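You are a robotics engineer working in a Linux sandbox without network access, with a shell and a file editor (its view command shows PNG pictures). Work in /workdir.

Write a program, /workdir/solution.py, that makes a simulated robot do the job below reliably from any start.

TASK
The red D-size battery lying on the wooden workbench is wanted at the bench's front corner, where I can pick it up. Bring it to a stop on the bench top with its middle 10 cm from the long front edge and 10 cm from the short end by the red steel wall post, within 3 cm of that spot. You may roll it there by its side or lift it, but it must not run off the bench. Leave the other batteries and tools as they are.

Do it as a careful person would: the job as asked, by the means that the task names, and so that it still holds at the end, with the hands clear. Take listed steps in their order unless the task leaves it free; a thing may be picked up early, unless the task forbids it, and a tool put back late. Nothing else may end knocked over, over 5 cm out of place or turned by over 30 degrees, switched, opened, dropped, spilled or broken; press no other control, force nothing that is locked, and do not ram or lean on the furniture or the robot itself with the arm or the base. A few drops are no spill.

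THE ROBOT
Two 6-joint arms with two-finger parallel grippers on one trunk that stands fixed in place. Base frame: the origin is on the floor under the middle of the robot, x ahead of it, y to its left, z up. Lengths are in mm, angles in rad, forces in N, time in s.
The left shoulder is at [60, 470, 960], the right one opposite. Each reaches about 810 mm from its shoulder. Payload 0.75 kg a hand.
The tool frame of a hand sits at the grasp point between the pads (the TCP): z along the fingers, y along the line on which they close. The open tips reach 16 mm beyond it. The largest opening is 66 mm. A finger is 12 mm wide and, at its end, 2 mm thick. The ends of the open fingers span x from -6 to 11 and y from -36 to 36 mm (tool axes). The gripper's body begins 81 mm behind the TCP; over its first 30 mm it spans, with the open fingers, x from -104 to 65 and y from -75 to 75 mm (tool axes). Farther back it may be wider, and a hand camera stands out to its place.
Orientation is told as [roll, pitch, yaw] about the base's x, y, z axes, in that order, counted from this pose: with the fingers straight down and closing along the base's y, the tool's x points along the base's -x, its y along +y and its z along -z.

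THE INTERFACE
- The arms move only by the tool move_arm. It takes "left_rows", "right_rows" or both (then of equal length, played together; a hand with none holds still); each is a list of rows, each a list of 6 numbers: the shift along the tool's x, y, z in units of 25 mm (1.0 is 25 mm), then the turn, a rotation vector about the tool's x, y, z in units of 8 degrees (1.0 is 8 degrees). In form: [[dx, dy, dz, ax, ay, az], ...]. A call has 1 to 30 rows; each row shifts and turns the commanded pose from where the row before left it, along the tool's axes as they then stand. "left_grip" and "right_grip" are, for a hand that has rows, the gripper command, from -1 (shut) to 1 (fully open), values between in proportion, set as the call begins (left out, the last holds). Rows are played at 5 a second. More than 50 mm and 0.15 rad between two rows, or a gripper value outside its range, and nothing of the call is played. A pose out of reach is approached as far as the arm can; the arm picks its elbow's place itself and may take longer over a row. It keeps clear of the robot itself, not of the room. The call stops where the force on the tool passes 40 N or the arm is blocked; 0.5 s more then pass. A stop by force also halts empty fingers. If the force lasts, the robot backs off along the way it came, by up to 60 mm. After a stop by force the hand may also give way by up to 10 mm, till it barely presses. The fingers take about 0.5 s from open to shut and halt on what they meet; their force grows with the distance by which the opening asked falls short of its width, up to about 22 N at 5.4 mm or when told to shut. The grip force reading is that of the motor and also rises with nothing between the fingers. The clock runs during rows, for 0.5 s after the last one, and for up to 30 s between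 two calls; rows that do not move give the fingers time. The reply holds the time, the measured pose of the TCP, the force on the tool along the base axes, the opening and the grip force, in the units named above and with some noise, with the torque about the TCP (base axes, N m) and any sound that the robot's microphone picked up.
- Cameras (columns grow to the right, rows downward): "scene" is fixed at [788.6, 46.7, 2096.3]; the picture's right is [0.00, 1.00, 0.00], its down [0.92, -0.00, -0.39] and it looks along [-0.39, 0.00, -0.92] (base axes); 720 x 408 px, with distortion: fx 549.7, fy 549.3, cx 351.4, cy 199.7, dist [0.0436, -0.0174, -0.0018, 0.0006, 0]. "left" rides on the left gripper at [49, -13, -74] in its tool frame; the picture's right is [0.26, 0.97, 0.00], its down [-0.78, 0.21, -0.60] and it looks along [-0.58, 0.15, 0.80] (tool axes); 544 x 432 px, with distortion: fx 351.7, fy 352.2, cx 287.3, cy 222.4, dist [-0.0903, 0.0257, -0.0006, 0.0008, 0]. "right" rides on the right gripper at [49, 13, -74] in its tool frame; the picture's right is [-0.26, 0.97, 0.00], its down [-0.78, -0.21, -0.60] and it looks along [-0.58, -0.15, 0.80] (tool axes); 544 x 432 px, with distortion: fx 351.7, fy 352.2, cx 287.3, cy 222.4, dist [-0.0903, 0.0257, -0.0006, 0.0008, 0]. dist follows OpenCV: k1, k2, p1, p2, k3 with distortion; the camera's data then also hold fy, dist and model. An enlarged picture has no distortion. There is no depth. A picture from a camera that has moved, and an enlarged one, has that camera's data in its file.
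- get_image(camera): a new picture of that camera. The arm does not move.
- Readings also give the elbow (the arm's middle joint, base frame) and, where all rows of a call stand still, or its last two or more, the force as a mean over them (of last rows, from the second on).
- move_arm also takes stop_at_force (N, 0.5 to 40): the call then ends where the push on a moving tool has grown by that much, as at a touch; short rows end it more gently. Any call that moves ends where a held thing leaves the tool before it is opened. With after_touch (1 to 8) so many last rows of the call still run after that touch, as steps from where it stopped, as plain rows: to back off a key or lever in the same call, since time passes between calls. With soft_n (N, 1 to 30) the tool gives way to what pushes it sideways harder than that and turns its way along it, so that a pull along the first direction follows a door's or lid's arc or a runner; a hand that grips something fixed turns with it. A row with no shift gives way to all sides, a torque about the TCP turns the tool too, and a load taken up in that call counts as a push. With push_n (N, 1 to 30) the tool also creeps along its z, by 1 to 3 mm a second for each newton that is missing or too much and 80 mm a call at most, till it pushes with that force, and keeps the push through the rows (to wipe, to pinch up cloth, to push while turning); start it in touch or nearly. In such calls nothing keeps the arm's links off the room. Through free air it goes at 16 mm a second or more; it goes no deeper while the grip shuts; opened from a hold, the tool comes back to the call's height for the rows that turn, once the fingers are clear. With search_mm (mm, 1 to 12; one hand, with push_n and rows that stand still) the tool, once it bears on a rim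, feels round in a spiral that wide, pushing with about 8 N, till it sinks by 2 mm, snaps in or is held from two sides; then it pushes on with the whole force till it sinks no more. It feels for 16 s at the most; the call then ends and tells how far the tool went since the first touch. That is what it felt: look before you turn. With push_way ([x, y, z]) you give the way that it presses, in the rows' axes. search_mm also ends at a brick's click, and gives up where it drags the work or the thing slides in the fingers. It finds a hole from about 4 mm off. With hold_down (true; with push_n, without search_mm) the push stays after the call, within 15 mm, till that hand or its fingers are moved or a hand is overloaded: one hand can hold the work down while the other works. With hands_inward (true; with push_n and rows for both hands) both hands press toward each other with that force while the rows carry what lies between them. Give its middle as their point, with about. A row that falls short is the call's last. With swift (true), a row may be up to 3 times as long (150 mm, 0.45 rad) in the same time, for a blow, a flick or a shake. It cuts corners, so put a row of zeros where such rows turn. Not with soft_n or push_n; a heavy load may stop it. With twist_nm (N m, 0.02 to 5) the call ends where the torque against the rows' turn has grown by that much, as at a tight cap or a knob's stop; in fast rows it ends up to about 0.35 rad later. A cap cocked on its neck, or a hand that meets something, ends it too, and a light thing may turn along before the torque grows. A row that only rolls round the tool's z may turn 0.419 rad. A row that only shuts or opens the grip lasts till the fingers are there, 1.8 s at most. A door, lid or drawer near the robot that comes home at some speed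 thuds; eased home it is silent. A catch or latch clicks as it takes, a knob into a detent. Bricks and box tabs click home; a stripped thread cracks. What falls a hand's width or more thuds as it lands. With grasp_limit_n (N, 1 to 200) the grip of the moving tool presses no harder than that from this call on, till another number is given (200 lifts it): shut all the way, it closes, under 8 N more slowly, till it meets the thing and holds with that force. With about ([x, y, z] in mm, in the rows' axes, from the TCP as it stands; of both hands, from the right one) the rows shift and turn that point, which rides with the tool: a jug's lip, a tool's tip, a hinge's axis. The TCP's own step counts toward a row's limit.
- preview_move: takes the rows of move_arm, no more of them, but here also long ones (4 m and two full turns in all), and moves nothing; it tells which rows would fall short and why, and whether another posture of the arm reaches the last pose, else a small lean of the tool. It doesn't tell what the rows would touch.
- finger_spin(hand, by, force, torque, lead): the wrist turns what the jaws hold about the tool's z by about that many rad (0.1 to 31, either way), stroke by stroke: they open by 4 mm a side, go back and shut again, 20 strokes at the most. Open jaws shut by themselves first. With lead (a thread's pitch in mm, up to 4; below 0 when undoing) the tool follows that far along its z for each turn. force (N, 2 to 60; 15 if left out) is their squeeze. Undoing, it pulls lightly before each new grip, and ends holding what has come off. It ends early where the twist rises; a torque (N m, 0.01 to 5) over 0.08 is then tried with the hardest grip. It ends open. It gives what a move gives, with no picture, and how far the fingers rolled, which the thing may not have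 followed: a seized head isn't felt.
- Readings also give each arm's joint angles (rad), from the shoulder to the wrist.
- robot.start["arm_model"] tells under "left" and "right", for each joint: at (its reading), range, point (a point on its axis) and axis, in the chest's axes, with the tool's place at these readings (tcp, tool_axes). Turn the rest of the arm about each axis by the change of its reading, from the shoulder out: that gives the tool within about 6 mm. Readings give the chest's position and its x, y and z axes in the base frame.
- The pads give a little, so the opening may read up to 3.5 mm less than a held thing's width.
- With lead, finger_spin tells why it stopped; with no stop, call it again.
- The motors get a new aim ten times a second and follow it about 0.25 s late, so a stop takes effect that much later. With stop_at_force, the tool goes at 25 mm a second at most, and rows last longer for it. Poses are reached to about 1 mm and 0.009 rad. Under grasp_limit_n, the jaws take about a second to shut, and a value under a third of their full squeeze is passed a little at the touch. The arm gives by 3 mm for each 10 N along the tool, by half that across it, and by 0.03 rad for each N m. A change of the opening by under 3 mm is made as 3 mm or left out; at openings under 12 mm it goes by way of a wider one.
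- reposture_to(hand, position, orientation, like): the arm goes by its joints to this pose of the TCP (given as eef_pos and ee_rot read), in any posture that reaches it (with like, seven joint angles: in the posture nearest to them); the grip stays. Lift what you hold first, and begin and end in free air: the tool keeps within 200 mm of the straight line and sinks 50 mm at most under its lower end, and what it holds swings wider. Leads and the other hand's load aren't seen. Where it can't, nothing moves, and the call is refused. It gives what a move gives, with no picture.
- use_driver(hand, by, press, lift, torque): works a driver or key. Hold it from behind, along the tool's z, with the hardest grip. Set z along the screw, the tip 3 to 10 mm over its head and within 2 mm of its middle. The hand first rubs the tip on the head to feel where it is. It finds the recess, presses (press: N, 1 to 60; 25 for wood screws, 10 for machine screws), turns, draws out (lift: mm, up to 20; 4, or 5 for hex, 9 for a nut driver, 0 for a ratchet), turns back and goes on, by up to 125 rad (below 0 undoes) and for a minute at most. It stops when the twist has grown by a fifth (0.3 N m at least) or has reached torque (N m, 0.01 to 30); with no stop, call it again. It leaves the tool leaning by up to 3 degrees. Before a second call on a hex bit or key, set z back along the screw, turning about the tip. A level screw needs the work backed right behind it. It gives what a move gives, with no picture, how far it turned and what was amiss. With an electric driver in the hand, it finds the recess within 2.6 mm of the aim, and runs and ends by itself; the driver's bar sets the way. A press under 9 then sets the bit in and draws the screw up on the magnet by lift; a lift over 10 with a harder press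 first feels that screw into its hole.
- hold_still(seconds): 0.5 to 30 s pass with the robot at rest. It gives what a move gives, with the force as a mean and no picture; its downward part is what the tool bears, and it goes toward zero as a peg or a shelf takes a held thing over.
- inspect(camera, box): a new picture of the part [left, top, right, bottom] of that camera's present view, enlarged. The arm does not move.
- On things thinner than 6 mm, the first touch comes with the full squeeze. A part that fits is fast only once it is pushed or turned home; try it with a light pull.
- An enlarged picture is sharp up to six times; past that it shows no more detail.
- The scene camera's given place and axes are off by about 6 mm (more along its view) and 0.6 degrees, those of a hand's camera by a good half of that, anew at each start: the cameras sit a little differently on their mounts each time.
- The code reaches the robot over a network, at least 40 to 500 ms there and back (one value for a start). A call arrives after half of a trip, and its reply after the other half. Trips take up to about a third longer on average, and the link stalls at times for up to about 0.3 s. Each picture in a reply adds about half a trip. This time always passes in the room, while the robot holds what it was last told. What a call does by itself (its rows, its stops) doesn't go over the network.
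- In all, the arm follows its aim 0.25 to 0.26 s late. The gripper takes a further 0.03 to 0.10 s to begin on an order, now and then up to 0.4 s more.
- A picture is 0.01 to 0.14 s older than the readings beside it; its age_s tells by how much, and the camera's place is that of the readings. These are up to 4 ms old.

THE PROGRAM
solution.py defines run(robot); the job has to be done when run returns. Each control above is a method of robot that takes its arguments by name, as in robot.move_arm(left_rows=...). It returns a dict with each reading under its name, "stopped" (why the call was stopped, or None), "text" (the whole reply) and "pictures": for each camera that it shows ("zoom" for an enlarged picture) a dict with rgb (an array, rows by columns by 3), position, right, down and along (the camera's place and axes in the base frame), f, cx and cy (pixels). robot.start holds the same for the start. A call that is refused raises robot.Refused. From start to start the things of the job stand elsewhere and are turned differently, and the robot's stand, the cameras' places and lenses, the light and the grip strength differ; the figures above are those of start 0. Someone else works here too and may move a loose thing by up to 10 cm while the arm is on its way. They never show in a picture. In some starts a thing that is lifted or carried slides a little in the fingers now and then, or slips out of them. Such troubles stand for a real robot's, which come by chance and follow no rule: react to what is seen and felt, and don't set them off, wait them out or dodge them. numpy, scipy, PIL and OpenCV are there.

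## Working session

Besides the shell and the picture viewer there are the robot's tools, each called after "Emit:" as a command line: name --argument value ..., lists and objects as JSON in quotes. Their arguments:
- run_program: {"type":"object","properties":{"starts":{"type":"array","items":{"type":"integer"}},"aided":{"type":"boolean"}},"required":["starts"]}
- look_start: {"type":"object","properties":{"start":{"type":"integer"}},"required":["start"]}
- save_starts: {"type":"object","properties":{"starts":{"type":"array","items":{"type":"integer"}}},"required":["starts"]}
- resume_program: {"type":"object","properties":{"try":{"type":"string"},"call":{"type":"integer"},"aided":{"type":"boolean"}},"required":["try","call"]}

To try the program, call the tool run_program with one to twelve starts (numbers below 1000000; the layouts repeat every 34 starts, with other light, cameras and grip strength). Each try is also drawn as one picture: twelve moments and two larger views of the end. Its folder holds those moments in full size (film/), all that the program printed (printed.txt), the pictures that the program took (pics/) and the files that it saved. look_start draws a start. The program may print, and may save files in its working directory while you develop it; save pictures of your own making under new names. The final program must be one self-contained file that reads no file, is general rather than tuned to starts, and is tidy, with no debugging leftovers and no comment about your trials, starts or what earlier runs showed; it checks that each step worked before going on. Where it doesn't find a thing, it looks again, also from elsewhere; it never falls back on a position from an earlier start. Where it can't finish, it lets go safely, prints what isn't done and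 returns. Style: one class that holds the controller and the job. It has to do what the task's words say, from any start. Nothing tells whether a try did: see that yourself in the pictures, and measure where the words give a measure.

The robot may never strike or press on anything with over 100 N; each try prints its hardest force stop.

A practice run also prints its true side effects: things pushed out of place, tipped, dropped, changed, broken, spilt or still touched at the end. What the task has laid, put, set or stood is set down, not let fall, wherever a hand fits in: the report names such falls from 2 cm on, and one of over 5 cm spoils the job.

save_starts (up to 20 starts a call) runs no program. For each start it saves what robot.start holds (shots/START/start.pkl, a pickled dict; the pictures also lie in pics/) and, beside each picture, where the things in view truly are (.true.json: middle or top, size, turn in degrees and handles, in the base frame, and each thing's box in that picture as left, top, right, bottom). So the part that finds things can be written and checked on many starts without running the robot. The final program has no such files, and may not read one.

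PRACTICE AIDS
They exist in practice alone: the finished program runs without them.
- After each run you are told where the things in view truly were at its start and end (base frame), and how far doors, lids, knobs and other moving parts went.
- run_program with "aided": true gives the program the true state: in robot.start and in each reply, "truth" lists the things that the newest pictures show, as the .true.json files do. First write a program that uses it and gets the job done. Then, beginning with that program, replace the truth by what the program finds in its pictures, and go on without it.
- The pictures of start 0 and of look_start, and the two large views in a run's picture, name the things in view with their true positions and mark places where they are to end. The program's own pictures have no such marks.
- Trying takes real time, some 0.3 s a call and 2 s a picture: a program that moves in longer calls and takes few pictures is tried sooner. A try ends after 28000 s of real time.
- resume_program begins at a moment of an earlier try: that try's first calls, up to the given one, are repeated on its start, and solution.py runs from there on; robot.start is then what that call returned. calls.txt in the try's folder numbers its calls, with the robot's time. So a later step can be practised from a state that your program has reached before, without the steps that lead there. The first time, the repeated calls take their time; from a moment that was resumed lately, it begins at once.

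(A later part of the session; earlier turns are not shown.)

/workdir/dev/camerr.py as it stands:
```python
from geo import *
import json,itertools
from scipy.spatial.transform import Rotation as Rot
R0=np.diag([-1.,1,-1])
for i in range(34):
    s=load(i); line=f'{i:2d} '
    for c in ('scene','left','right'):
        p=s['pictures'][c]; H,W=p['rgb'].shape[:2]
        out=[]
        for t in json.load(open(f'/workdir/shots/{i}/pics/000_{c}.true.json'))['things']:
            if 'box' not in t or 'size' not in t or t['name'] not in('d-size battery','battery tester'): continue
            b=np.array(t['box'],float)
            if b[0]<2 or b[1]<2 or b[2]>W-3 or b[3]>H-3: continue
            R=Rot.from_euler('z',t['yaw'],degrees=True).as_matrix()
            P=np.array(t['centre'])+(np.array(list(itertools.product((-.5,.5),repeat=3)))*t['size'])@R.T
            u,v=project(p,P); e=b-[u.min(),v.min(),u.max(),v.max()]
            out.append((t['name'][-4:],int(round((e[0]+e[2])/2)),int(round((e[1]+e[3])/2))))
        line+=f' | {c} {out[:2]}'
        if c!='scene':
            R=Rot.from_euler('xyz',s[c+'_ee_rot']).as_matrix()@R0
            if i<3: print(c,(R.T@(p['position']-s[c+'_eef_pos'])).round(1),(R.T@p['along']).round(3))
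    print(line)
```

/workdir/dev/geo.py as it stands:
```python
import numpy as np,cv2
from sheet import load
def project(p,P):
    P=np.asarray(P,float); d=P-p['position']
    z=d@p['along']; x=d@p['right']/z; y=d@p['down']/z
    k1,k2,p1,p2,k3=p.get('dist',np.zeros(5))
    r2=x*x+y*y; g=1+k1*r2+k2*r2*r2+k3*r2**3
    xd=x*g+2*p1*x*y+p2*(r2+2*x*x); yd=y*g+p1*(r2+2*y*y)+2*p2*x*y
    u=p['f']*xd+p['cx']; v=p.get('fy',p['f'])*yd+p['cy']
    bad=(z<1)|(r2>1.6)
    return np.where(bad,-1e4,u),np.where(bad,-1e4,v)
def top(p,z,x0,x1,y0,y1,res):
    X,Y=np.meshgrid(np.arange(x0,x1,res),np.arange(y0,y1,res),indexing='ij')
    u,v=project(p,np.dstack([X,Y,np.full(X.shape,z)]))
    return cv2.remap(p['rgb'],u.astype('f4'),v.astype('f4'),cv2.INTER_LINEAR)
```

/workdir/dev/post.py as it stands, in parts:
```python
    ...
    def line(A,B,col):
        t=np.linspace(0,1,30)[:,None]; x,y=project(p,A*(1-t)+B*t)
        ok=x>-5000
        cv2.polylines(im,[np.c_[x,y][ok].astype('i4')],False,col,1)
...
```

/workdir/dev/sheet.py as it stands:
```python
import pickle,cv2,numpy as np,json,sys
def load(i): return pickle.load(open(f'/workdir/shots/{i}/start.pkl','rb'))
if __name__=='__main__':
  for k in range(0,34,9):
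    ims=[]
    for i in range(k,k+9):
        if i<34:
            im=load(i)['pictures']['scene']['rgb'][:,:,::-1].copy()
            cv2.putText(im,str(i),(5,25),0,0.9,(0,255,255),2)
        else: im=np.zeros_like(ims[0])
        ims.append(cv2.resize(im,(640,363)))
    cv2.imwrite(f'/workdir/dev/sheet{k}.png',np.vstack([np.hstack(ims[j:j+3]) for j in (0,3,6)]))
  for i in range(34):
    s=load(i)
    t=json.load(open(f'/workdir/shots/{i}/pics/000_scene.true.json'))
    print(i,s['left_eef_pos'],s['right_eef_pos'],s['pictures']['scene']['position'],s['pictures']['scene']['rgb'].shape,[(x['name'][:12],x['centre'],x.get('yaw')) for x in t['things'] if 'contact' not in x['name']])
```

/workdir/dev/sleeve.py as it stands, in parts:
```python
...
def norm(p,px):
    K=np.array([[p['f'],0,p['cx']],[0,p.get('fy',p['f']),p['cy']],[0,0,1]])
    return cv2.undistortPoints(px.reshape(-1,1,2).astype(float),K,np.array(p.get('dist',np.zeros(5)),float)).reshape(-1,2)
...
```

```bash
cd /workdir/dev && python sleeve.py; python camerr.py; cat ov.py; ls ../runs/005_start2/pics
```

```text
005_start2 img err [ 5.4 14.1 -0.9] along 15.0 -3.5 sleeve end 9.7 band end [22.5] rms 0.3
005_start2 img err [ 5.1 10.5 -3.1] along 11.7 -3.8 sleeve end 9.1 band end [22.1] rms 0.82
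005_start2 img err [ 5.  12.3 -1.8] along 13.3 -3.6 sleeve end 8.9 band end [22.4] rms 0.55
005_start2 img err [ 5.5 12.4 -2.9] along 13.6 -3.5 sleeve end 8.9 band end [22.3] rms 0.54
005_start2 img err [ 6.9 15.2 -2.5] along 16.7 -2.5 sleeve end 10.2 band end [23.4] rms 0.17
005_start5 img err [-0.1  1.9  2. ] along -1.5 0.1 sleeve end 8.7 band end [22.5] rms 0.33
005_start5 img err [1.2 3.5 0.5] along -3.6 1.5 sleeve end 7.7 band end [24.6] rms 1.17
005_start5 img err [ 7.2 11.1 -2.4] along -13.2 0.4 sleeve end 8.4 band end [31.] rms 1.11
005_start5 img err [ 9.6 12.4 -3.5] along -15.7 0.2 sleeve end 8.5 band end [34.2] rms 1.07
005_start5 img err [-0.8  2.7  1.6] along -1.6 -1.0 sleeve end 9.7 band end [24.2] rms 0.14
004_start2 img err [  9.   16.2 -14.7] along 18.5 0.8 sleeve end 9.4 band end [13.] rms 2.72
004_start2 img err [ 3.2 18.3 -3.9] along 17.8 -2.6 sleeve end 9.1 band end [22.4] rms 0.16
004_start2 img err [ 6.4 16.2 -3.8] along 17.3 -2.2 sleeve end 10.6 band end [21.5] rms 0.17
left [ 50.2 -12.8 -73.1] [-0.578  0.152  0.802]
right [ 49.3  12.6 -74. ] [-0.577 -0.153  0.802]
 0  | scene [('tery', -4, 4)] | left [('tery', -3, 7), ('ster', -3, 5)] | right [('ster', -18, 38)]
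left [ 49.9 -13.3 -73.3] [-0.578  0.154  0.801]
right [ 49.4  12.7 -74. ] [-0.578 -0.152  0.802]
 1  | scene [('tery', -1, 7), ('ster', -2, 8)] | left [] | right [('ster', -9, -1)]
left [ 50.  -13.2 -73.3] [-0.576  0.151  0.803]
right [ 49.2  12.6 -74. ] [-0.577 -0.153  0.803]
 2  | scene [('tery', 1, 0), ('ster', 1, 1)] | left [('tery', -4, -54), ('ster', 10, -12)] | right []
 3  | scene [('tery', 0, 1), ('ster', 1, 3)] | left [] | right [('ster', -30, -19)]
 4  | scene [('tery', 4, -2), ('ster', 5, -3)] | left [('tery', 1, -30), ('tery', 4, 12)] | right []
 5  | scene [('tery', -2, 2), ('ster', 1, 3)] | left [('tery', 24, 11), ('ster', -6, -2)] | right [('ster', -38, 17)]
 6  | scene [('tery', -4, 2)] | left [('tery', 15, -15), ('ster', 30, -11)] | right [('ster', -43, -4)]
 7  | scene [('tery', -1, 0)] | left [('tery', 31, 12), ('ster', 18, 7)] | right [('tery', -14, -11), ('ster', -28, -13)]
 8  | scene [('tery', -4, 2)] | left [('tery', 28, 12), ('ster', 18, 5)] | right [('tery', -47, -1), ('ster', -41, 0)]
 9  | scene [('tery', 5, 1), ('ster', 8, 2)] | left [('tery', 19, 20), ('ster', 5, 21)] | right []
10  | scene [('tery', 3, 1), ('ster', 2, 1)] | left [] | right [('ster', -20, 9)]
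11  | scene [('tery', -6, 2)] | left [('tery', 16, -14), ('ster', 14, -17)] | right [('tery', -2, 7), ('ster', -9, 2)]
12  | scene [('tery', -1, 5), ('ster', 0, 5)] | left [('tery', 0, -3), ('ster', 7, -6)] | right []
13  | scene [('tery', -11, -3)] | left [('ster', 3, -6)] | right []
14  | scene [('tery', 1, 5)] | left [('tery', 18, 11), ('ster', 14, 7)] | right [('tery', -36, 18), ('ster', -41, 3)]
15  | scene [('tery', 4, 1)] | left [] | right []
16  | scene [('tery', 1, 6)] | left [('tery', 5, 16), ('ster', -7, 17)] | right [('tery', -34, 13), ('ster', -46, 7)]
17  | scene [('tery', -8, 4)] | left [('tery', 37, 21)] | right []
18  | scene [('tery', -1, 4)] | left [('tery', 20, 13)] | right [('tery', -10, 6)]
19  | scene [('tery', 2, 5)] | left [('tery', 44, 27), ('ster', 15, 6)] | right []
20  | scene [('tery', -3, -6), ('ster', -3, -5)] | left [('tery', 5, 6), ('ster', 0, -2)] | right [('ster', -62, 26)]
21  | scene [('tery', 5, 2), ('ster', 5, 2)] | left [] | right [('ster', 2, 20)]
22  | scene [('tery', 3, 4), ('ster', 2, 5)] | left [('tery', 4, 9), ('ster', 5, 8)] | right [('tery', -32, 24), ('ster', -35, 13)]
23  | scene [('tery', -3, 1), ('ster', -5, 2)] | left [('ster', -10, -20)] | right []
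24  | scene [('tery', 7, -4), ('ster', 8, -5)] | left [('tery', 17, 10), ('ster', 22, 4)] | right [('ster', -56, 30)]
25  | scene [('tery', 2, 7)] | left [('tery', -6, 1)] | right []
26  | scene [('tery', -8, -7)] | left [] | right []
27  | scene [('tery', -9, -1)] | left [('tery', 0, 4)] | right []
28  | scene [('tery', -3, -2), ('ster', -3, -3)] | left [] | right [('ster', -28, 14)]
29  | scene [('tery', -3, 3)] | left [('tery', -6, 12), ('ster', 9, 10)] | right [('ster', -70, 5)]
30  | scene [('tery', 1, -2), ('ster', -1, -2)] | left [('tery', 26, 5), ('ster', 29, -5)] | right [('tery', -25, 14), ('ster', -46, 7)]
31  | scene [('tery', 1, -4), ('ster', 2, -5)] | left [('tery', 7, -8), ('ster', 6, -9)] | right []
32  | scene [('tery', -3, 3), ('ster', -3, 3)] | left [('tery', 5, -23), ('ster', 1, -18)] | right []
33  | scene [('tery', -6, 4), ('ster', -5, 4)] | left [] | right [('ster', -28, 9)]
from geo import *
import pickle
ims=[]
for run in ('005_start2','005_start5'):
  for tag,r in pickle.load(open(f'../runs/{run}/log.pkl','rb')):
    if 'left_eef_pos' in r: last=r
    for c,p in r.get('pictures',{}).items():
        if c not in('left','right'): continue
        t=[t for t in r['truth'] if t['name']=='d-size battery'][0]; C=np.array(t['centre']); yaw=np.radians(t['yaw'])
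        a=np.array([np.cos(yaw),np.sin(yaw),0]); n=np.array([-a[1],a[0],0]); th=np.linspace(0,2*np.pi,40)[:,None]
        im=p['rgb'][:,:,::-1].copy()
        for s in (-30.5,0,30.5):
            u,v=project(p,C+s*a+16.5*(np.cos(th)*n+np.sin(th)*[0,0,1])); cv2.polylines(im,[np.c_[u,v].astype('i4')],True,(0,255,0),1)
        if 'box' in t: b=t['box']; cv2.rectangle(im,b[:2],b[2:],(255,0,255),1)
        print(t,p['position'],last[c+'_eef_pos'])
        ims.append(im)
cv2.imwrite('a.png',np.vstack([np.hstack([ims[k] for k in ks]) for ks in ((0,2,4),(5,7,9))]))
000_left.json
000_left.png
000_right.json
000_right.png
000_scene.json
000_scene.png
053_scene.json
053_scene.png
056_left.json
056_left.png
060_left.json
060_left.png
063_left.json
063_left.png
074_left.json
074_left.png
083_left.json
083_left.png
```

```bash
cd /workdir/dev && python ov.py
```

```text
{'name': 'd-size battery', 'centre': [409.0, 265.0, 946.0], 'size': [61.0, 33.0, 33.0], 'yaw': 63.0, 'tilt': 0, 'foot_top_z': [930.0, 963.0]} [ 421.1  314.8 1062.2] [408.5, 266.0, 988.3]
{'name': 'd-size battery', 'centre': [409.0, 265.0, 946.0], 'size': [61.0, 33.0, 33.0], 'yaw': 63.0, 'tilt': 0, 'foot_top_z': [930.0, 963.0]} [ 418.2  316.7 1033.3] [407.7, 266.7, 959.7]
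{'name': 'd-size battery', 'centre': [407.0, 266.0, 946.0], 'size': [61.0, 33.0, 33.0], 'yaw': 65.0, 'tilt': 3, 'foot_top_z': [929.0, 964.0]} [ 418.4  316.7 1033. ] [407.9, 266.6, 959.5]
{'name': 'd-size battery', 'centre': [368.0, 198.0, 947.0], 'size': [61.0, 33.0, 33.0], 'yaw': 65.0, 'tilt': 1, 'foot_top_z': [930.0, 964.0]} [ 380.4  248.2 1033.3] [369.6, 198.5, 959.5]
{'name': 'd-size battery', 'centre': [367.0, 198.0, 947.0], 'size': [61.0, 33.0, 33.0], 'yaw': 65.0, 'tilt': 4, 'foot_top_z': [929.0, 964.0]} [ 382.1  244.4 1092. ] [369.4, 196.1, 1017.4]
{'name': 'd-size battery', 'centre': [498.0, -9.0, 947.0], 'size': [61.0, 33.0, 33.0], 'yaw': -124.0, 'tilt': 29, 'foot_top_z': [924.0, 969.0]} [ 431.5  -70.2 1047.7] [487.1, -23.5, 994.9]
{'name': 'd-size battery', 'centre': [498.0, -9.0, 947.0], 'size': [61.0, 33.0, 33.0], 'yaw': -124.0, 'tilt': 29, 'foot_top_z': [924.0, 969.0]} [ 440.4  -58.  1010.4] [495.7, -11.5, 957.2]
{'name': 'd-size battery', 'centre': [498.0, -9.0, 946.0], 'size': [61.0, 33.0, 33.0], 'yaw': -126.0, 'tilt': 29, 'foot_top_z': [924.0, 969.0]} [ 440.3  -57.9 1010.3] [495.6, -11.4, 957.2]
{'name': 'd-size battery', 'centre': [403.0, -118.0, 946.0], 'size': [61.0, 33.0, 33.0], 'yaw': -129.0, 'tilt': 26, 'foot_top_z': [924.0, 969.0]} [ 345.2 -166.7 1008.4] [400.9, -120.1, 955.3]
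{'name': 'd-size battery', 'centre': [401.0, -116.0, 946.0], 'size': [61.0, 33.0, 33.0], 'yaw': -129.0, 'tilt': 15, 'foot_top_z': [926.0, 966.0]} [ 345.4 -166.7 1065.7] [399.4, -121.1, 1010.6]
```

View /workdir/dev/a.png

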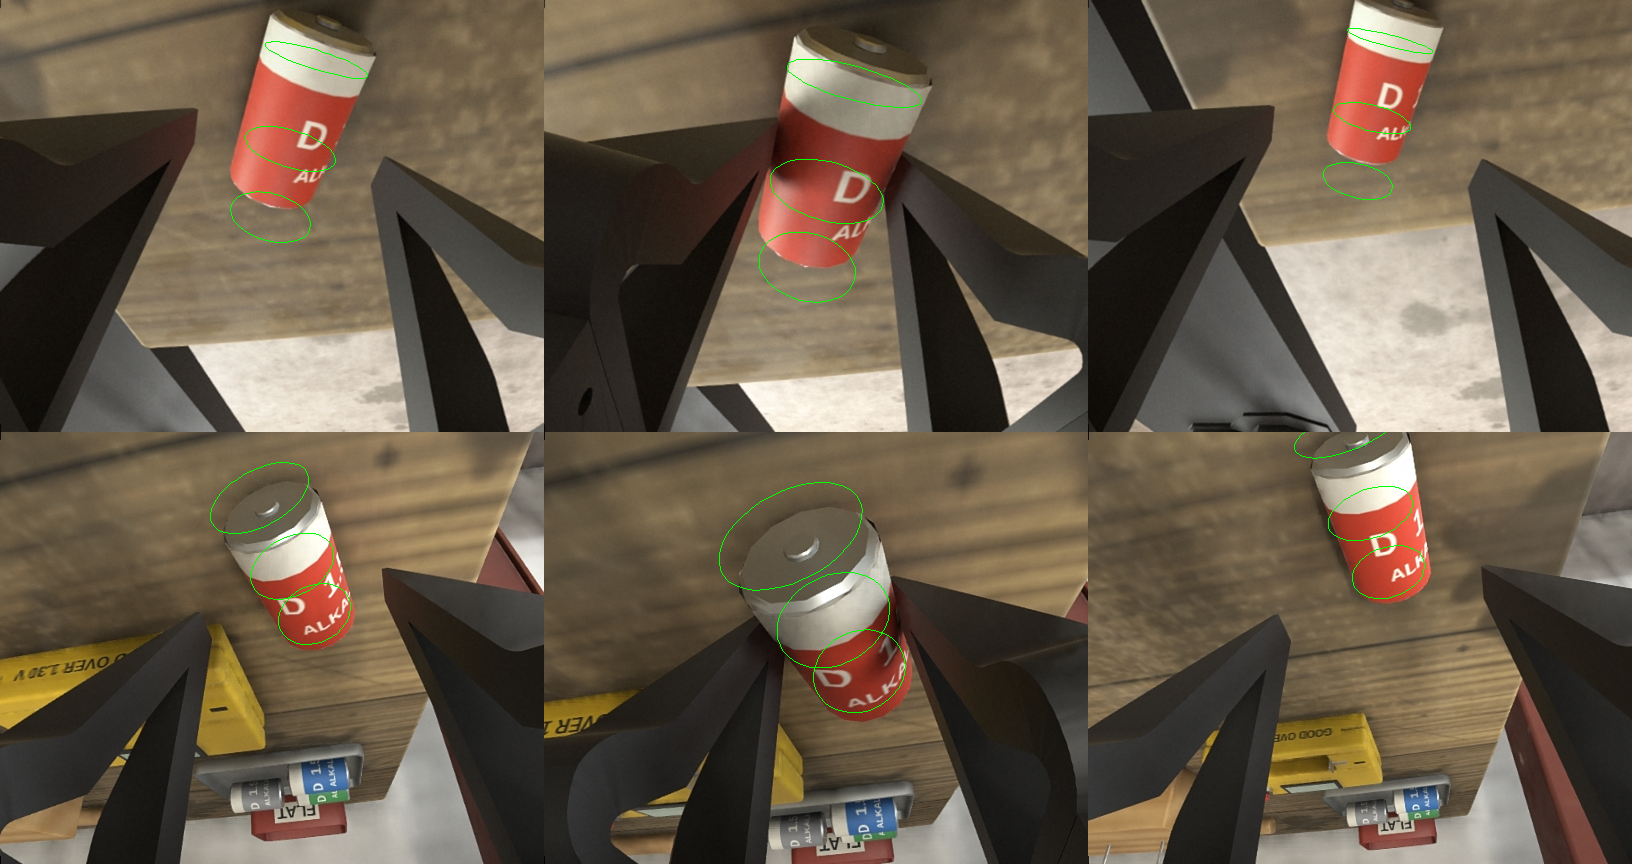

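```bash
cd /workdir/dev && cat > ov2.py <<'E'
from geo import *
import json,itertools,sys
from scipy.spatial.transform import Rotation as Rot
ims=[]
for i,c in ((29,'right'),(20,'right'),(19,'left'),(8,'right'),(8,'left'),(30,'left')):
    s=load(i); p=s['pictures'][c]; im=p['rgb'][:,:,::-1].copy()
    for t in json.load(open(f'/workdir/shots/{i}/pics/000_{c}.true.json'))['things']:
        if 'size' not in t: continue
        R=Rot.from_euler('z',t['yaw'],degrees=True).as_matrix()
        Q=np.array(list(itertools.product((-.5,.5),repeat=3)))
        P=np.array(t['centre'])+(Q*t['size'])@R.T
        u,v=project(p,P)
        for a in range(8):
            for b in range(a):
                if np.abs(Q[a]-Q[b]).sum()==1 and u[a]>-5e3 and u[b]>-5e3: cv2.line(im,(int(u[a]),int(v[a])),(int(u[b]),int(v[b])),(0,255,0),1)
        if 'box' in t: b=t['box']; cv2.rectangle(im,b[:2],b[2:],(255,0,255),1)
    cv2.putText(im,f'{i} {c}',(5,25),0,.8,(0,255,255),2)
    print(i,c,{k:p[k] for k in p if k!='rgb'},p['rgb'].shape)
    ims.append(im)
cv2.imwrite('a.png',np.vstack([np.hstack(ims[:3]),np.hstack(ims[3:])]))
E
python ov2.py
```

```text
29 right {'position': array([ 262. , -157.7, 1188.3]), 'right': array([ 0.2534,  0.9673, -0.0109]), 'down': array([ 0.783 , -0.1985,  0.5895]), 'along': array([ 0.5681, -0.1578, -0.8077]), 'f': 351.7, 'cx': 287.3, 'cy': 222.4, 'fy': 352.2, 'dist': array([-0.0903,  0.0257, -0.0006,  0.0008,  0.    ]), 'model': 'radial', 'age_s': 0.085} (432, 544, 3)
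20 right {'position': array([ 251.7, -170.5, 1186.6]), 'right': array([ 0.2562,  0.9665, -0.0107]), 'down': array([ 0.7794, -0.2001,  0.5937]), 'along': array([ 0.5717, -0.1605, -0.8046]), 'f': 351.7, 'cx': 287.3, 'cy': 222.4, 'fy': 352.2, 'dist': array([-0.0903,  0.0257, -0.0006,  0.0008,  0.    ]), 'model': 'radial', 'age_s': 0.04} (432, 544, 3)
19 left {'position': array([ 228.5,   69.9, 1186.3]), 'right': array([-0.2567,  0.9663,  0.0171]), 'down': array([0.7793, 0.1965, 0.5951]), 'along': array([ 0.5717,  0.1661, -0.8035]), 'f': 351.7, 'cx': 287.3, 'cy': 222.4, 'fy': 352.2, 'dist': array([-0.0903,  0.0257, -0.0006,  0.0008,  0.    ]), 'model': 'radial', 'age_s': 0.034} (432, 544, 3)
8 right {'position': array([ 242.7, -189. , 1188.6]), 'right': array([ 0.2551,  0.9669, -0.0103]), 'down': array([ 0.7804, -0.1995,  0.5925]), 'along': array([ 0.5708, -0.1591, -0.8055]), 'f': 351.7, 'cx': 287.3, 'cy': 222.4, 'fy': 352.2, 'dist': array([-0.0903,  0.0257, -0.0006,  0.0008,  0.    ]), 'model': 'radial', 'age_s': 0.122} (432, 544, 3)
8 left {'position': array([ 232.7,   57.5, 1187.1]), 'right': array([-0.2559,  0.9666,  0.0123]), 'down': array([0.7795, 0.1988, 0.594 ]), 'along': array([ 0.5717,  0.1615, -0.8043]), 'f': 351.7, 'cx': 287.3, 'cy': 222.4, 'fy': 352.2, 'dist': array([-0.0903,  0.0257, -0.0006,  0.0008,  0.    ]), 'model': 'radial', 'age_s': 0.118} (432, 544, 3)
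30 left {'position': array([ 235. ,   45.3, 1187.1]), 'right': array([-0.2553,  0.9668,  0.0152]), 'down': array([0.7815, 0.1971, 0.592 ]), 'along': array([ 0.5693,  0.163 , -0.8058]), 'f': 351.7, 'cx': 287.3, 'cy': 222.4, 'fy': 352.2, 'dist': array([-0.0903,  0.0257, -0.0006,  0.0008,  0.    ]), 'model': 'radial', 'age_s': 0.109} (432, 544, 3)
```

View /workdir/dev/a.png

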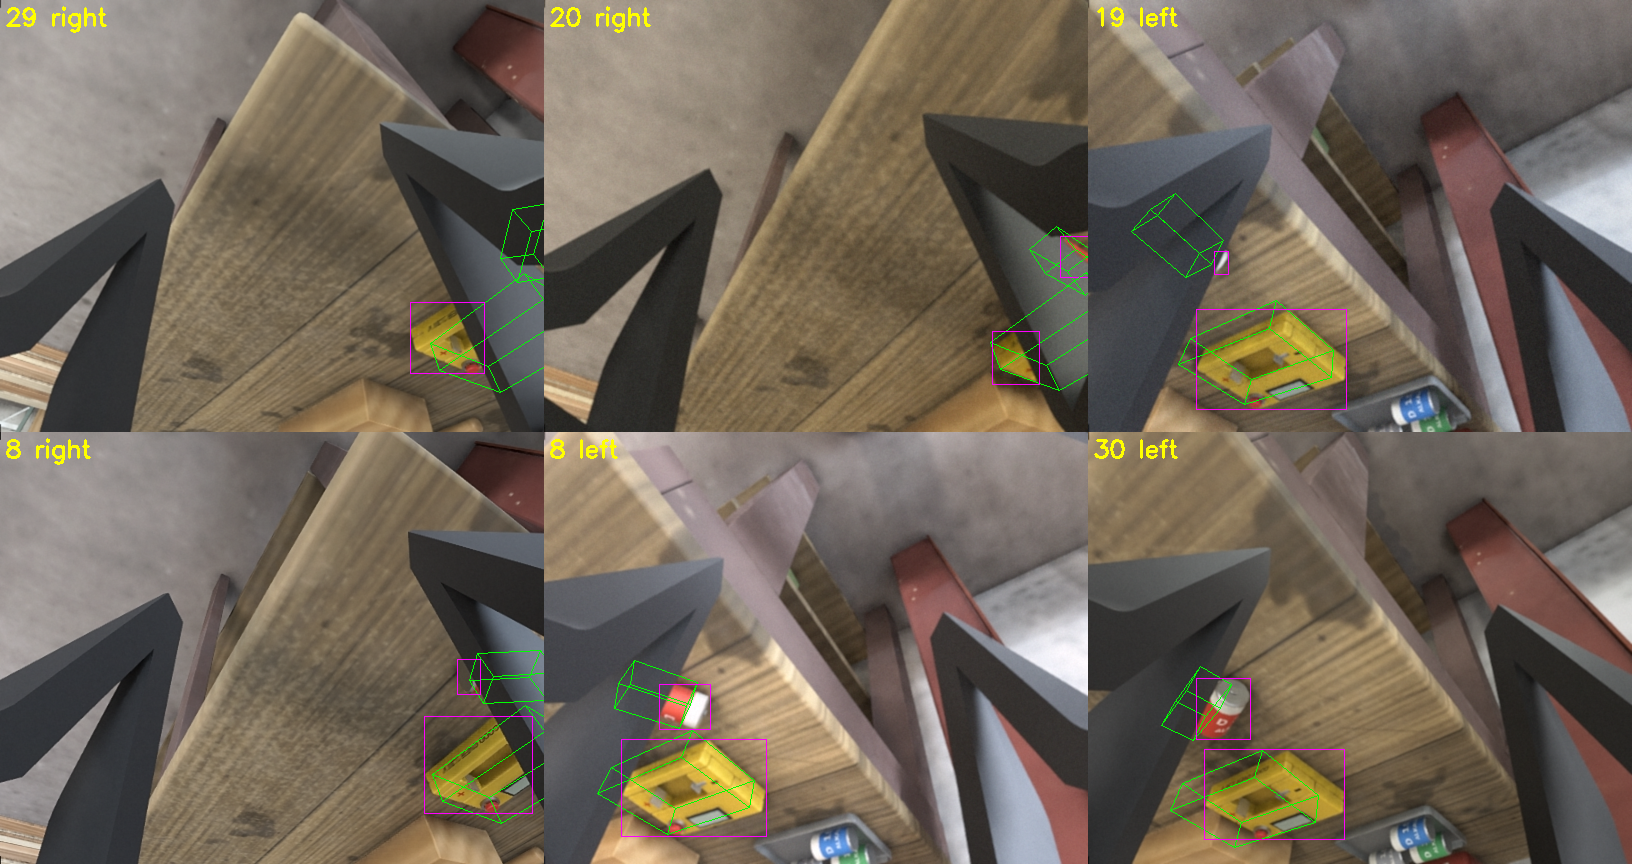

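```bash
cd /workdir/dev && cat fing.py; cat > fing2.py <<'E'
from geo import *
for c in ('left','right'):
    ims=[]
    for i in range(0,34):
        p=load(i)['pictures'][c]; im=p['rgb'][90:260,100:490,::-1].copy()
        im=(255*(im/255.)**0.7).astype('u1')
        for x in range(0,390,50): cv2.line(im,(x,0),(x,170),(0,255,0),1) if x in(50,100,300) else None
        for y in (30,90): cv2.line(im,(0,y),(390,y),(0,255,0),1)
        cv2.putText(im,f'{i}',(5,25),0,.7,(0,255,255),2); ims.append(im)
    ims+= [ims[0]*0]*2
    cv2.imwrite(f'f_{c}.png',np.vstack([np.hstack(ims[k:k+4]) for k in range(0,36,4)]))
E
python fing2.py
```

```text
from geo import *
import pickle
from scipy.spatial.transform import Rotation as Rot
R0=np.diag([-1.,1,-1])
log=pickle.load(open('../runs/005_start2/log.pkl','rb'))
def fpts(g,s):
    return np.array([[x,s*(g/2+y),z] for z,xs,ys in ((16,(-6,11),(0,3)),(-60,(-18,24),(0,30))) for x in xs for y in ys])
ims=[];last=None
for tag,r in log:
    if 'left_eef_pos' in r: last=r
    if 'left' in r.get('pictures',{}):
        p=r['pictures']['left']; P=np.array(last['left_eef_pos']); R=Rot.from_euler('xyz',last['left_ee_rot']).as_matrix()@R0
        g=last['left_finger_gap']; im=(255*(p['rgb'][:,:,::-1]/255.)**0.6).astype('u1').copy()
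        for s in (1,-1):
            q=fpts(g,s)
            for a,b in ((0,1),(1,3),(3,2),(2,0),(0,4),(1,5),(2,6),(3,7)):
                t=np.linspace(0,1,40)[:,None]; u,v=project(p,P+(q[a]*(1-t)+q[b]*t)@R.T); ok=u>-5000
                cv2.polylines(im,[np.c_[u,v][ok].astype('i4')],False,(0,255,0),1)
        ims.append(im)
top_=np.hstack(ims[:3])
# gripper body in scene pictures
o=[]
for i,h in ((7,'left'),(27,'right'),(15,'right'),(13,'right')):
    s=load(i); p=s['pictures']['scene']; P=np.array(s[h+'_eef_pos']); R=Rot.from_euler('xyz',s[h+'_ee_rot']).as_matrix()@R0
    u0,v0=project(p,P+[0,0,120]); K=3
    im=(255*(p['rgb'][:,:,::-1]/255.)**0.6).astype('u1')
    M=np.array([[K,0,204-K*u0],[0,K,204-K*v0]],float); M[:,:2]*=2/3; M[:,2]=[204-2*u0,204-2*v0]
    im=cv2.warpAffine(im,M,(408,408))
    for xs,ys,z,col in (((-104,65),(-75,75),-96,(0,255,0)),((-135,-70),(-32,32),-130,(0,255,255))):
        q=np.array([[xs[0],ys[0],z],[xs[1],ys[0],z],[xs[1],ys[1],z],[xs[0],ys[1],z]])
        u,v=project(p,P+q@R.T); cv2.polylines(im,[(np.c_[u,v,np.ones(4)]@M.T).astype('i4')],True,col,1)
    o.append(im)
cv2.imwrite('a.png',np.vstack([top_,np.hstack(o)]))
```

View /workdir/dev/f_left.png

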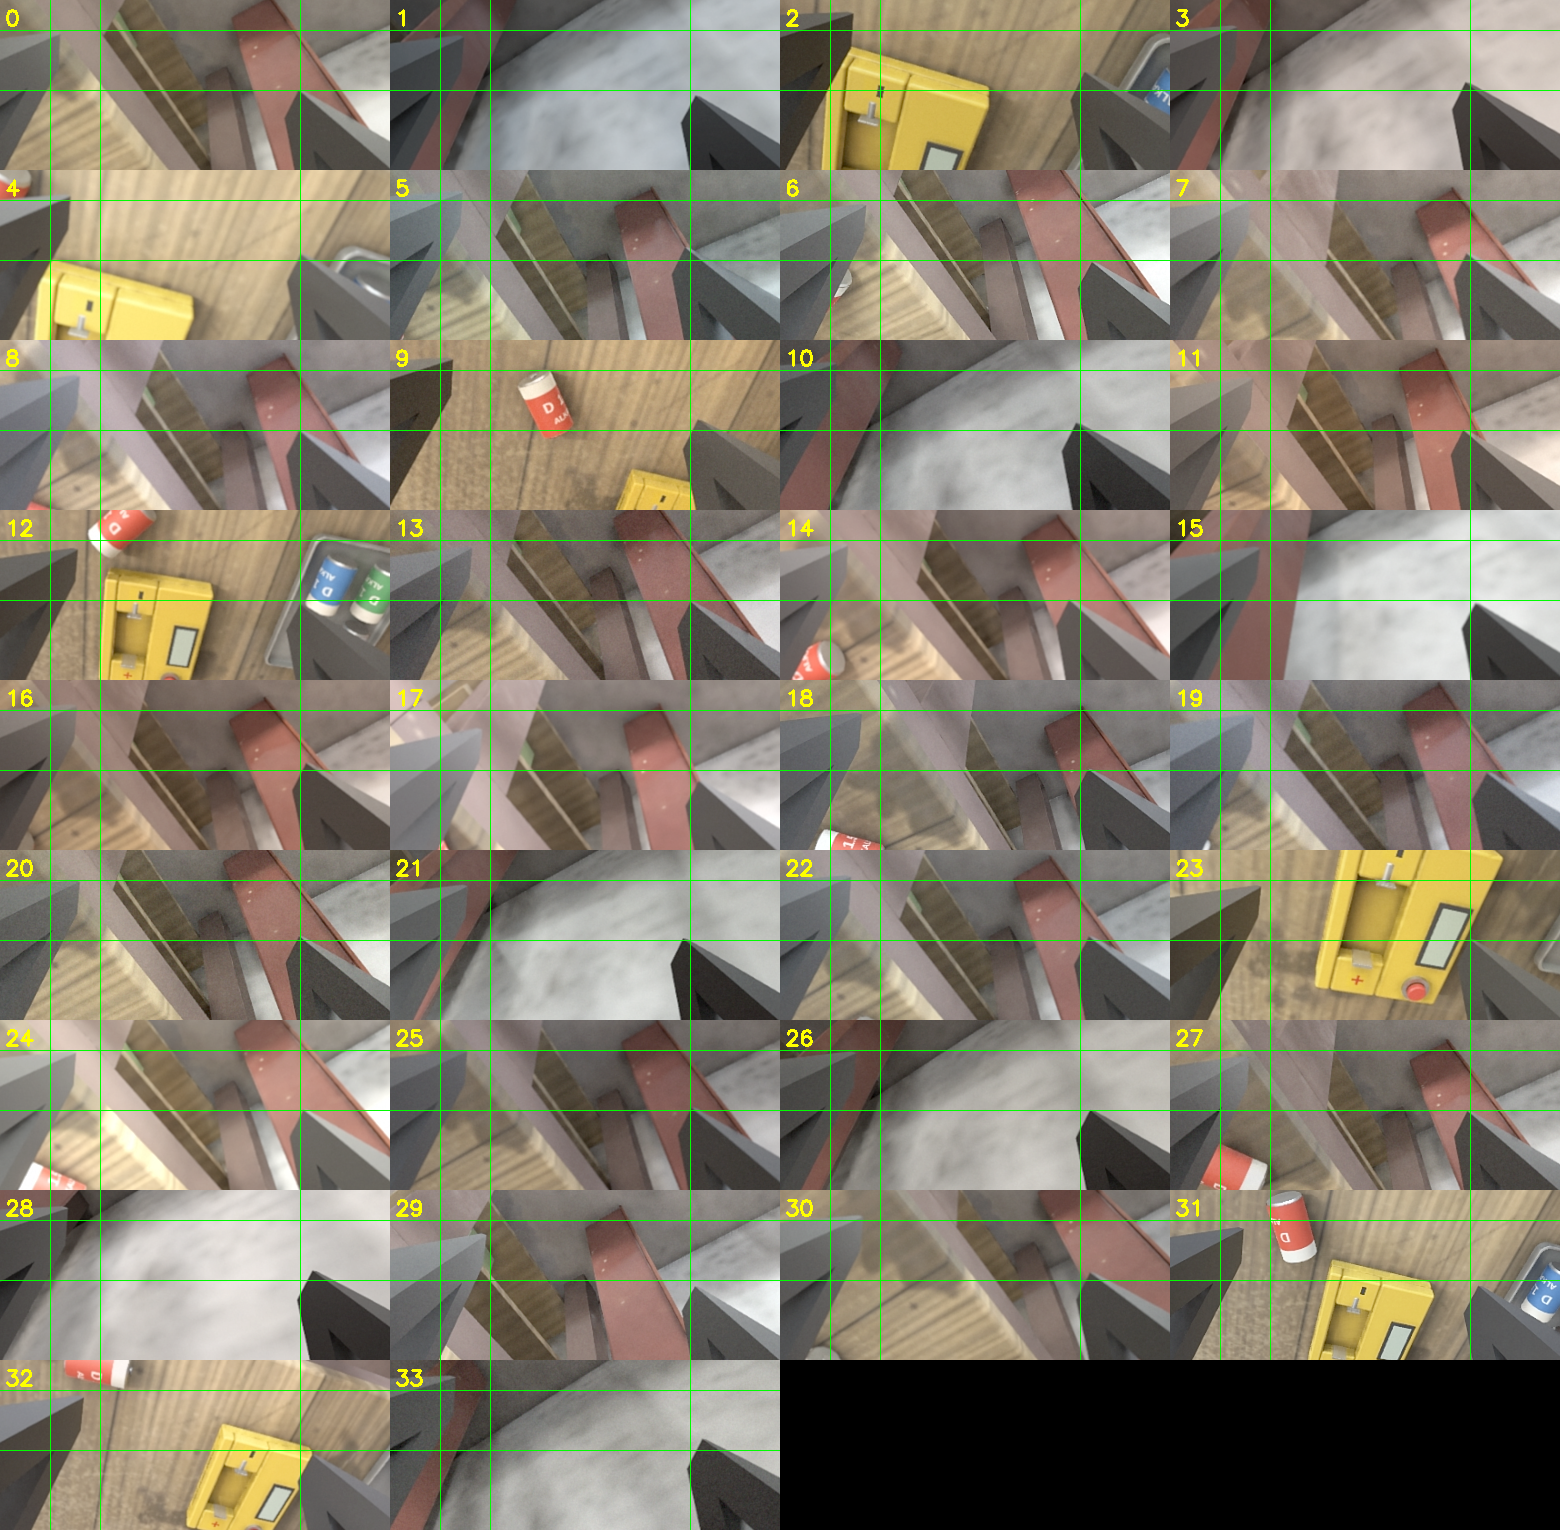

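```bash
cd /workdir/dev && python - <<'E'
import pickle,numpy as np
from sheet import load
C=pickle.load(open('corners.pkl','rb'))
for i in (2,30,6,17,23,29,24):
    s=load(i); print(i,C[i],s['left_eef_pos'],s['right_eef_pos'])
E
cat > /workdir/solution.py <<'E'
import numpy as np, pickle
from scipy.spatial.transform import Rotation as Rot
R0=np.diag([-1.,1,-1])
def run(robot):
    st={'r':robot.start}; log=[('start',robot.start)]
    def pose(h):
        r=st['r']; return np.array(r[h+'_eef_pos']),Rot.from_euler('xyz',r[h+'_ee_rot']).as_matrix()@R0
    cmd={h:pose(h) for h in ('left','right')}
    def go(H,p,R,**kw):
        p=np.array(p,float); p0,Ra=cmd[H]; rv=Rot.from_matrix(Ra.T@R).as_rotvec()
        n=int(max(1,np.ceil(np.linalg.norm(p-p0)/22),np.ceil(np.linalg.norm(rv)/0.1)))
        cmd[H]=(p,R)
        rows=[list((Ra@Rot.from_rotvec(rv*k/n).as_matrix()).T@(p-p0)/n/25)+list(np.degrees(rv/n)/8) for k in range(n)]+[[0]*6]*2
        for k in range(0,len(rows),30):
            r=st['r']=robot.move_arm(**{H+'_rows':rows[k:k+30]},**kw); log.append(('move',r))
            if r['stopped'] or 'out of reach' in r['text']: print('STOP',p,r['stopped'])
    def look(H,tag): log.append((tag,robot.get_image(camera=H)))
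    B=np.array([t for t in robot.start['truth'] if t['name']=='d-size battery'][0]['centre'])
    H='left' if robot.start['right_eef_pos'][1]<-400 else 'right'
    if H=='right':
        go('left',[200,330,1130],Rot.from_euler('z',-45,degrees=True).as_matrix()@R0)
        G=np.array([390,-90.]); az=48
    else:
        G=np.array([380,200.]); az=-40
    def ori(y,t,r=0): return (Rot.from_euler('z',az,degrees=True)*Rot.from_euler('y',-t,degrees=True)*Rot.from_euler('x',r,degrees=True)*Rot.from_euler('z',y,degrees=True)).as_matrix()@R0
    go(H,[*G,1080],ori(0,0)); look(H,'v')
    for z,y,t,r in ((1030,0,0,0),(1030,-45,0,0),(1030,-90,0,0),(1030,-90,25,0),(1030,-90,0,20),(1030,0,25,0),(1030,0,-15,0),(1030,45,0,0),(1030,90,0,0),(1080,90,10,0),(1030,90,25,0),(1030,90,0,-20),(1030,0,0,0)):
        go(H,[*G,z],ori(y,t,r)); look(H,'v')
    for g in (0,-1,1):
        go(H,*cmd[H],**{H+'_grip':g}); go(H,*cmd[H]); look(H,'g')
    pickle.dump(log,open('log.pkl','wb'))
E
```

```text
2 (array([270.83035714,  95.26785714]), np.float64(0.0), array([409., 265., 946.]), 63.0) [327.1, 402.1, 1086.1] [299.8, -469.9, 1157.5]
30 (array([227.55683054, -77.41006616]), np.float64(-0.7853981633974483), array([506., -58., 946.]), 153.0) [284.1, 59.4, 1113.3] [294.4, -198.4, 1115.1]
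6 (array([227.74305725, -97.33521714]), np.float64(-0.7853981633974483), array([427.,  24., 946.]), 154.0) [269.6, 108.3, 1113.2] [263.5, -123.0, 1146.1]
17 (array([ 337.18935035, -133.68868986]), np.float64(-0.7853981633974483), array([468., -28., 946.]), -158.0) [278.8, 81.8, 1112.9] [296.7, -193.7, 1157.2]
23 (array([274.55769231,  89.90909091]), np.float64(0.0), array([328., 331., 946.]), 10.0) [372.2, 411.4, 1114.0] [299.7, -470.0, 1157.5]
29 (array([ 306.53625685, -157.93790989]), np.float64(-0.7853981633974483), array([512.,   8., 946.]), 176.0) [273.7, 95.8, 1113.6] [310.7, -170.9, 1113.8]
24 (array([212.40473292, -81.73266299]), np.float64(-0.7853981633974483), array([454.,  26., 946.]), -113.0) [265.9, 117.3, 1114.0] [265.2, -117.5, 1113.1]
```

Emit:
run_program --starts '[2,30,29]' --aided true

```text
start 2: the program ran to its end; ended at 45 s after 37 calls; force stops 0; side effects: none; picture: runs/007_start2/film.png
truly, at the start (base frame, mm): d-size battery middle [409.0, 265.0, 946.0], turned 63.0 degrees; battery tester minus contact middle [431.0, 353.0, 957.0], slid to -0.0 (shut 0.0, open 8.0); battery tester middle [470.0, 375.0, 948.0], turned 0.0 degrees; d-size battery middle [370.0, 551.0, 950.0], turned 0.0 degrees; battery tester test button middle [522.0, 405.0, 967.0], slid to -0.0 (shut 0.0, open 4.0); d-size battery middle [370.0, 606.0, 950.0], turned 0.0 degrees; battery tray middle [408.0, 583.0, 937.0], turned -90.0 degrees; d-size battery middle [445.0, 606.0, 950.0], turned 0.0 degrees; left nail middle [660.0, 520.0, 1001.0], slid to 0.0 (shut 0.0, open 26.0); flat battery tub middle [410.0, 740.0, 955.0], turned -90.0 degrees; nailing block middle [730.0, 520.0, 962.0], turned 0.0 degrees
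truly, at the end (base frame, mm): d-size battery middle [409.0, 265.0, 946.0], turned 63.0 degrees; battery tester middle [470.0, 375.0, 948.0], turned 0.0 degrees; battery tester test button middle [522.0, 405.0, 967.0], slid to -0.0 (shut 0.0, open 4.0); d-size battery middle [370.0, 551.0, 950.0], turned 0.0 degrees; battery tray middle [408.0, 583.0, 937.0], turned -90.0 degrees; d-size battery middle [370.0, 606.0, 950.0], turned 0.0 degrees; d-size battery middle [445.0, 606.0, 950.0], turned 0.0 degrees
truly, parts that move: battery tester minus contact slides from 0 (shut) to 8 (open) mm: -0 at the start, -0 to -0 on the way, -0 at the end; battery tester test button slides from 0 (shut) to 4 (open) mm: -0 at the start, -0 to -0 on the way, -0 at the end; left nail slides from 0 (shut) to 26 (open) mm: 0 at the start, 0 to 0 on the way, 0 at the end

start 30: the program ran to its end; ended at 63 s after 38 calls; force stops 0; side effects: none; picture: runs/007_start30/film.png
truly, at the start (base frame, mm): d-size battery middle [506.0, -58.0, 946.0], turned 153.0 degrees; battery tester minus contact middle [626.0, 7.0, 957.0], slid to -0.0 (shut 0.0, open 8.0); battery tester middle [669.0, -4.0, 948.0], turned -45.0 degrees
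truly, at the end (base frame, mm): d-size battery middle [506.0, -58.0, 946.0], turned 153.0 degrees; battery tester minus contact middle [626.0, 7.0, 957.0], slid to -0.0 (shut 0.0, open 8.0); battery tester middle [669.0, -4.0, 948.0], turned -45.0 degrees; battery tester test button middle [727.0, -20.0, 967.0], slid to -0.0 (shut 0.0, open 4.0); left nail middle [799.0, -64.0, 1001.0], slid to 0.0 (shut 0.0, open 26.0); d-size battery middle [723.0, 190.0, 950.0], turned -45.0 degrees
truly, parts that move: battery tester minus contact slides from 0 (shut) to 8 (open) mm: -0 at the start, -0 to -0 on the way, -0 at the end; battery tester test button slides from 0 (shut) to 4 (open) mm: -0 at the start, -0 to -0 on the way, -0 at the end; left nail slides from 0 (shut) to 26 (open) mm: 0 at the start, 0 to 0 on the way, 0 at the end
STOP [ 390.  -90. 1030.] None

start 29: the program ran to its end; ended at 49 s after 38 calls; force stops 0; side effects: none; picture: runs/007_start29/film.png
truly, at the start (base frame, mm): d-size battery middle [512.0, 8.0, 946.0], turned 176.0 degrees; battery tester minus contact middle [616.0, 18.0, 957.0], slid to -0.0 (shut 0.0, open 8.0); battery tester middle [658.0, 6.0, 948.0], turned -45.0 degrees
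truly, at the end (base frame, mm): d-size battery middle [512.0, 8.0, 946.0], turned 176.0 degrees; battery tester minus contact middle [616.0, 18.0, 957.0], slid to -0.0 (shut 0.0, open 8.0); battery tester middle [658.0, 6.0, 948.0], turned -45.0 degrees; battery tester test button middle [716.0, -9.0, 967.0], slid to -0.0 (shut 0.0, open 4.0); d-size battery middle [712.0, 201.0, 950.0], turned -45.0 degrees
truly, parts that move: battery tester minus contact slides from 0 (shut) to 8 (open) mm: -0 at the start, -0 to -0 on the way, -0 at the end; battery tester test button slides from 0 (shut) to 4 (open) mm: -0 at the start, -0 to -0 on the way, -0 at the end
STOP [ 390.  -90. 1030.] None
```

```bash
cd /workdir/dev && cat > he0.py <<'E'
from geo import *
import pickle,sys
def views(run):
    out=[]
    for tag,r in pickle.load(open(f'../runs/{run}/log.pkl','rb')):
        if 'left_eef_pos' in r: last=r
        if tag in('v','g'):
            (h,p),=r['pictures'].items(); out.append((tag,h,p,last,r.get('truth')))
    return out
if __name__=='__main__':
    V=views(sys.argv[1])
    ims=[cv2.resize(v[2]['rgb'][:,:,::-1],(326,259)) for v in V]; ims+=[ims[0]*0]*(20-len(ims))
    cv2.imwrite('a.png',np.vstack([np.hstack(ims[k:k+5]) for k in range(0,20,5)]))
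E
python he0.py 007_start30
```

```text
(no output)
```

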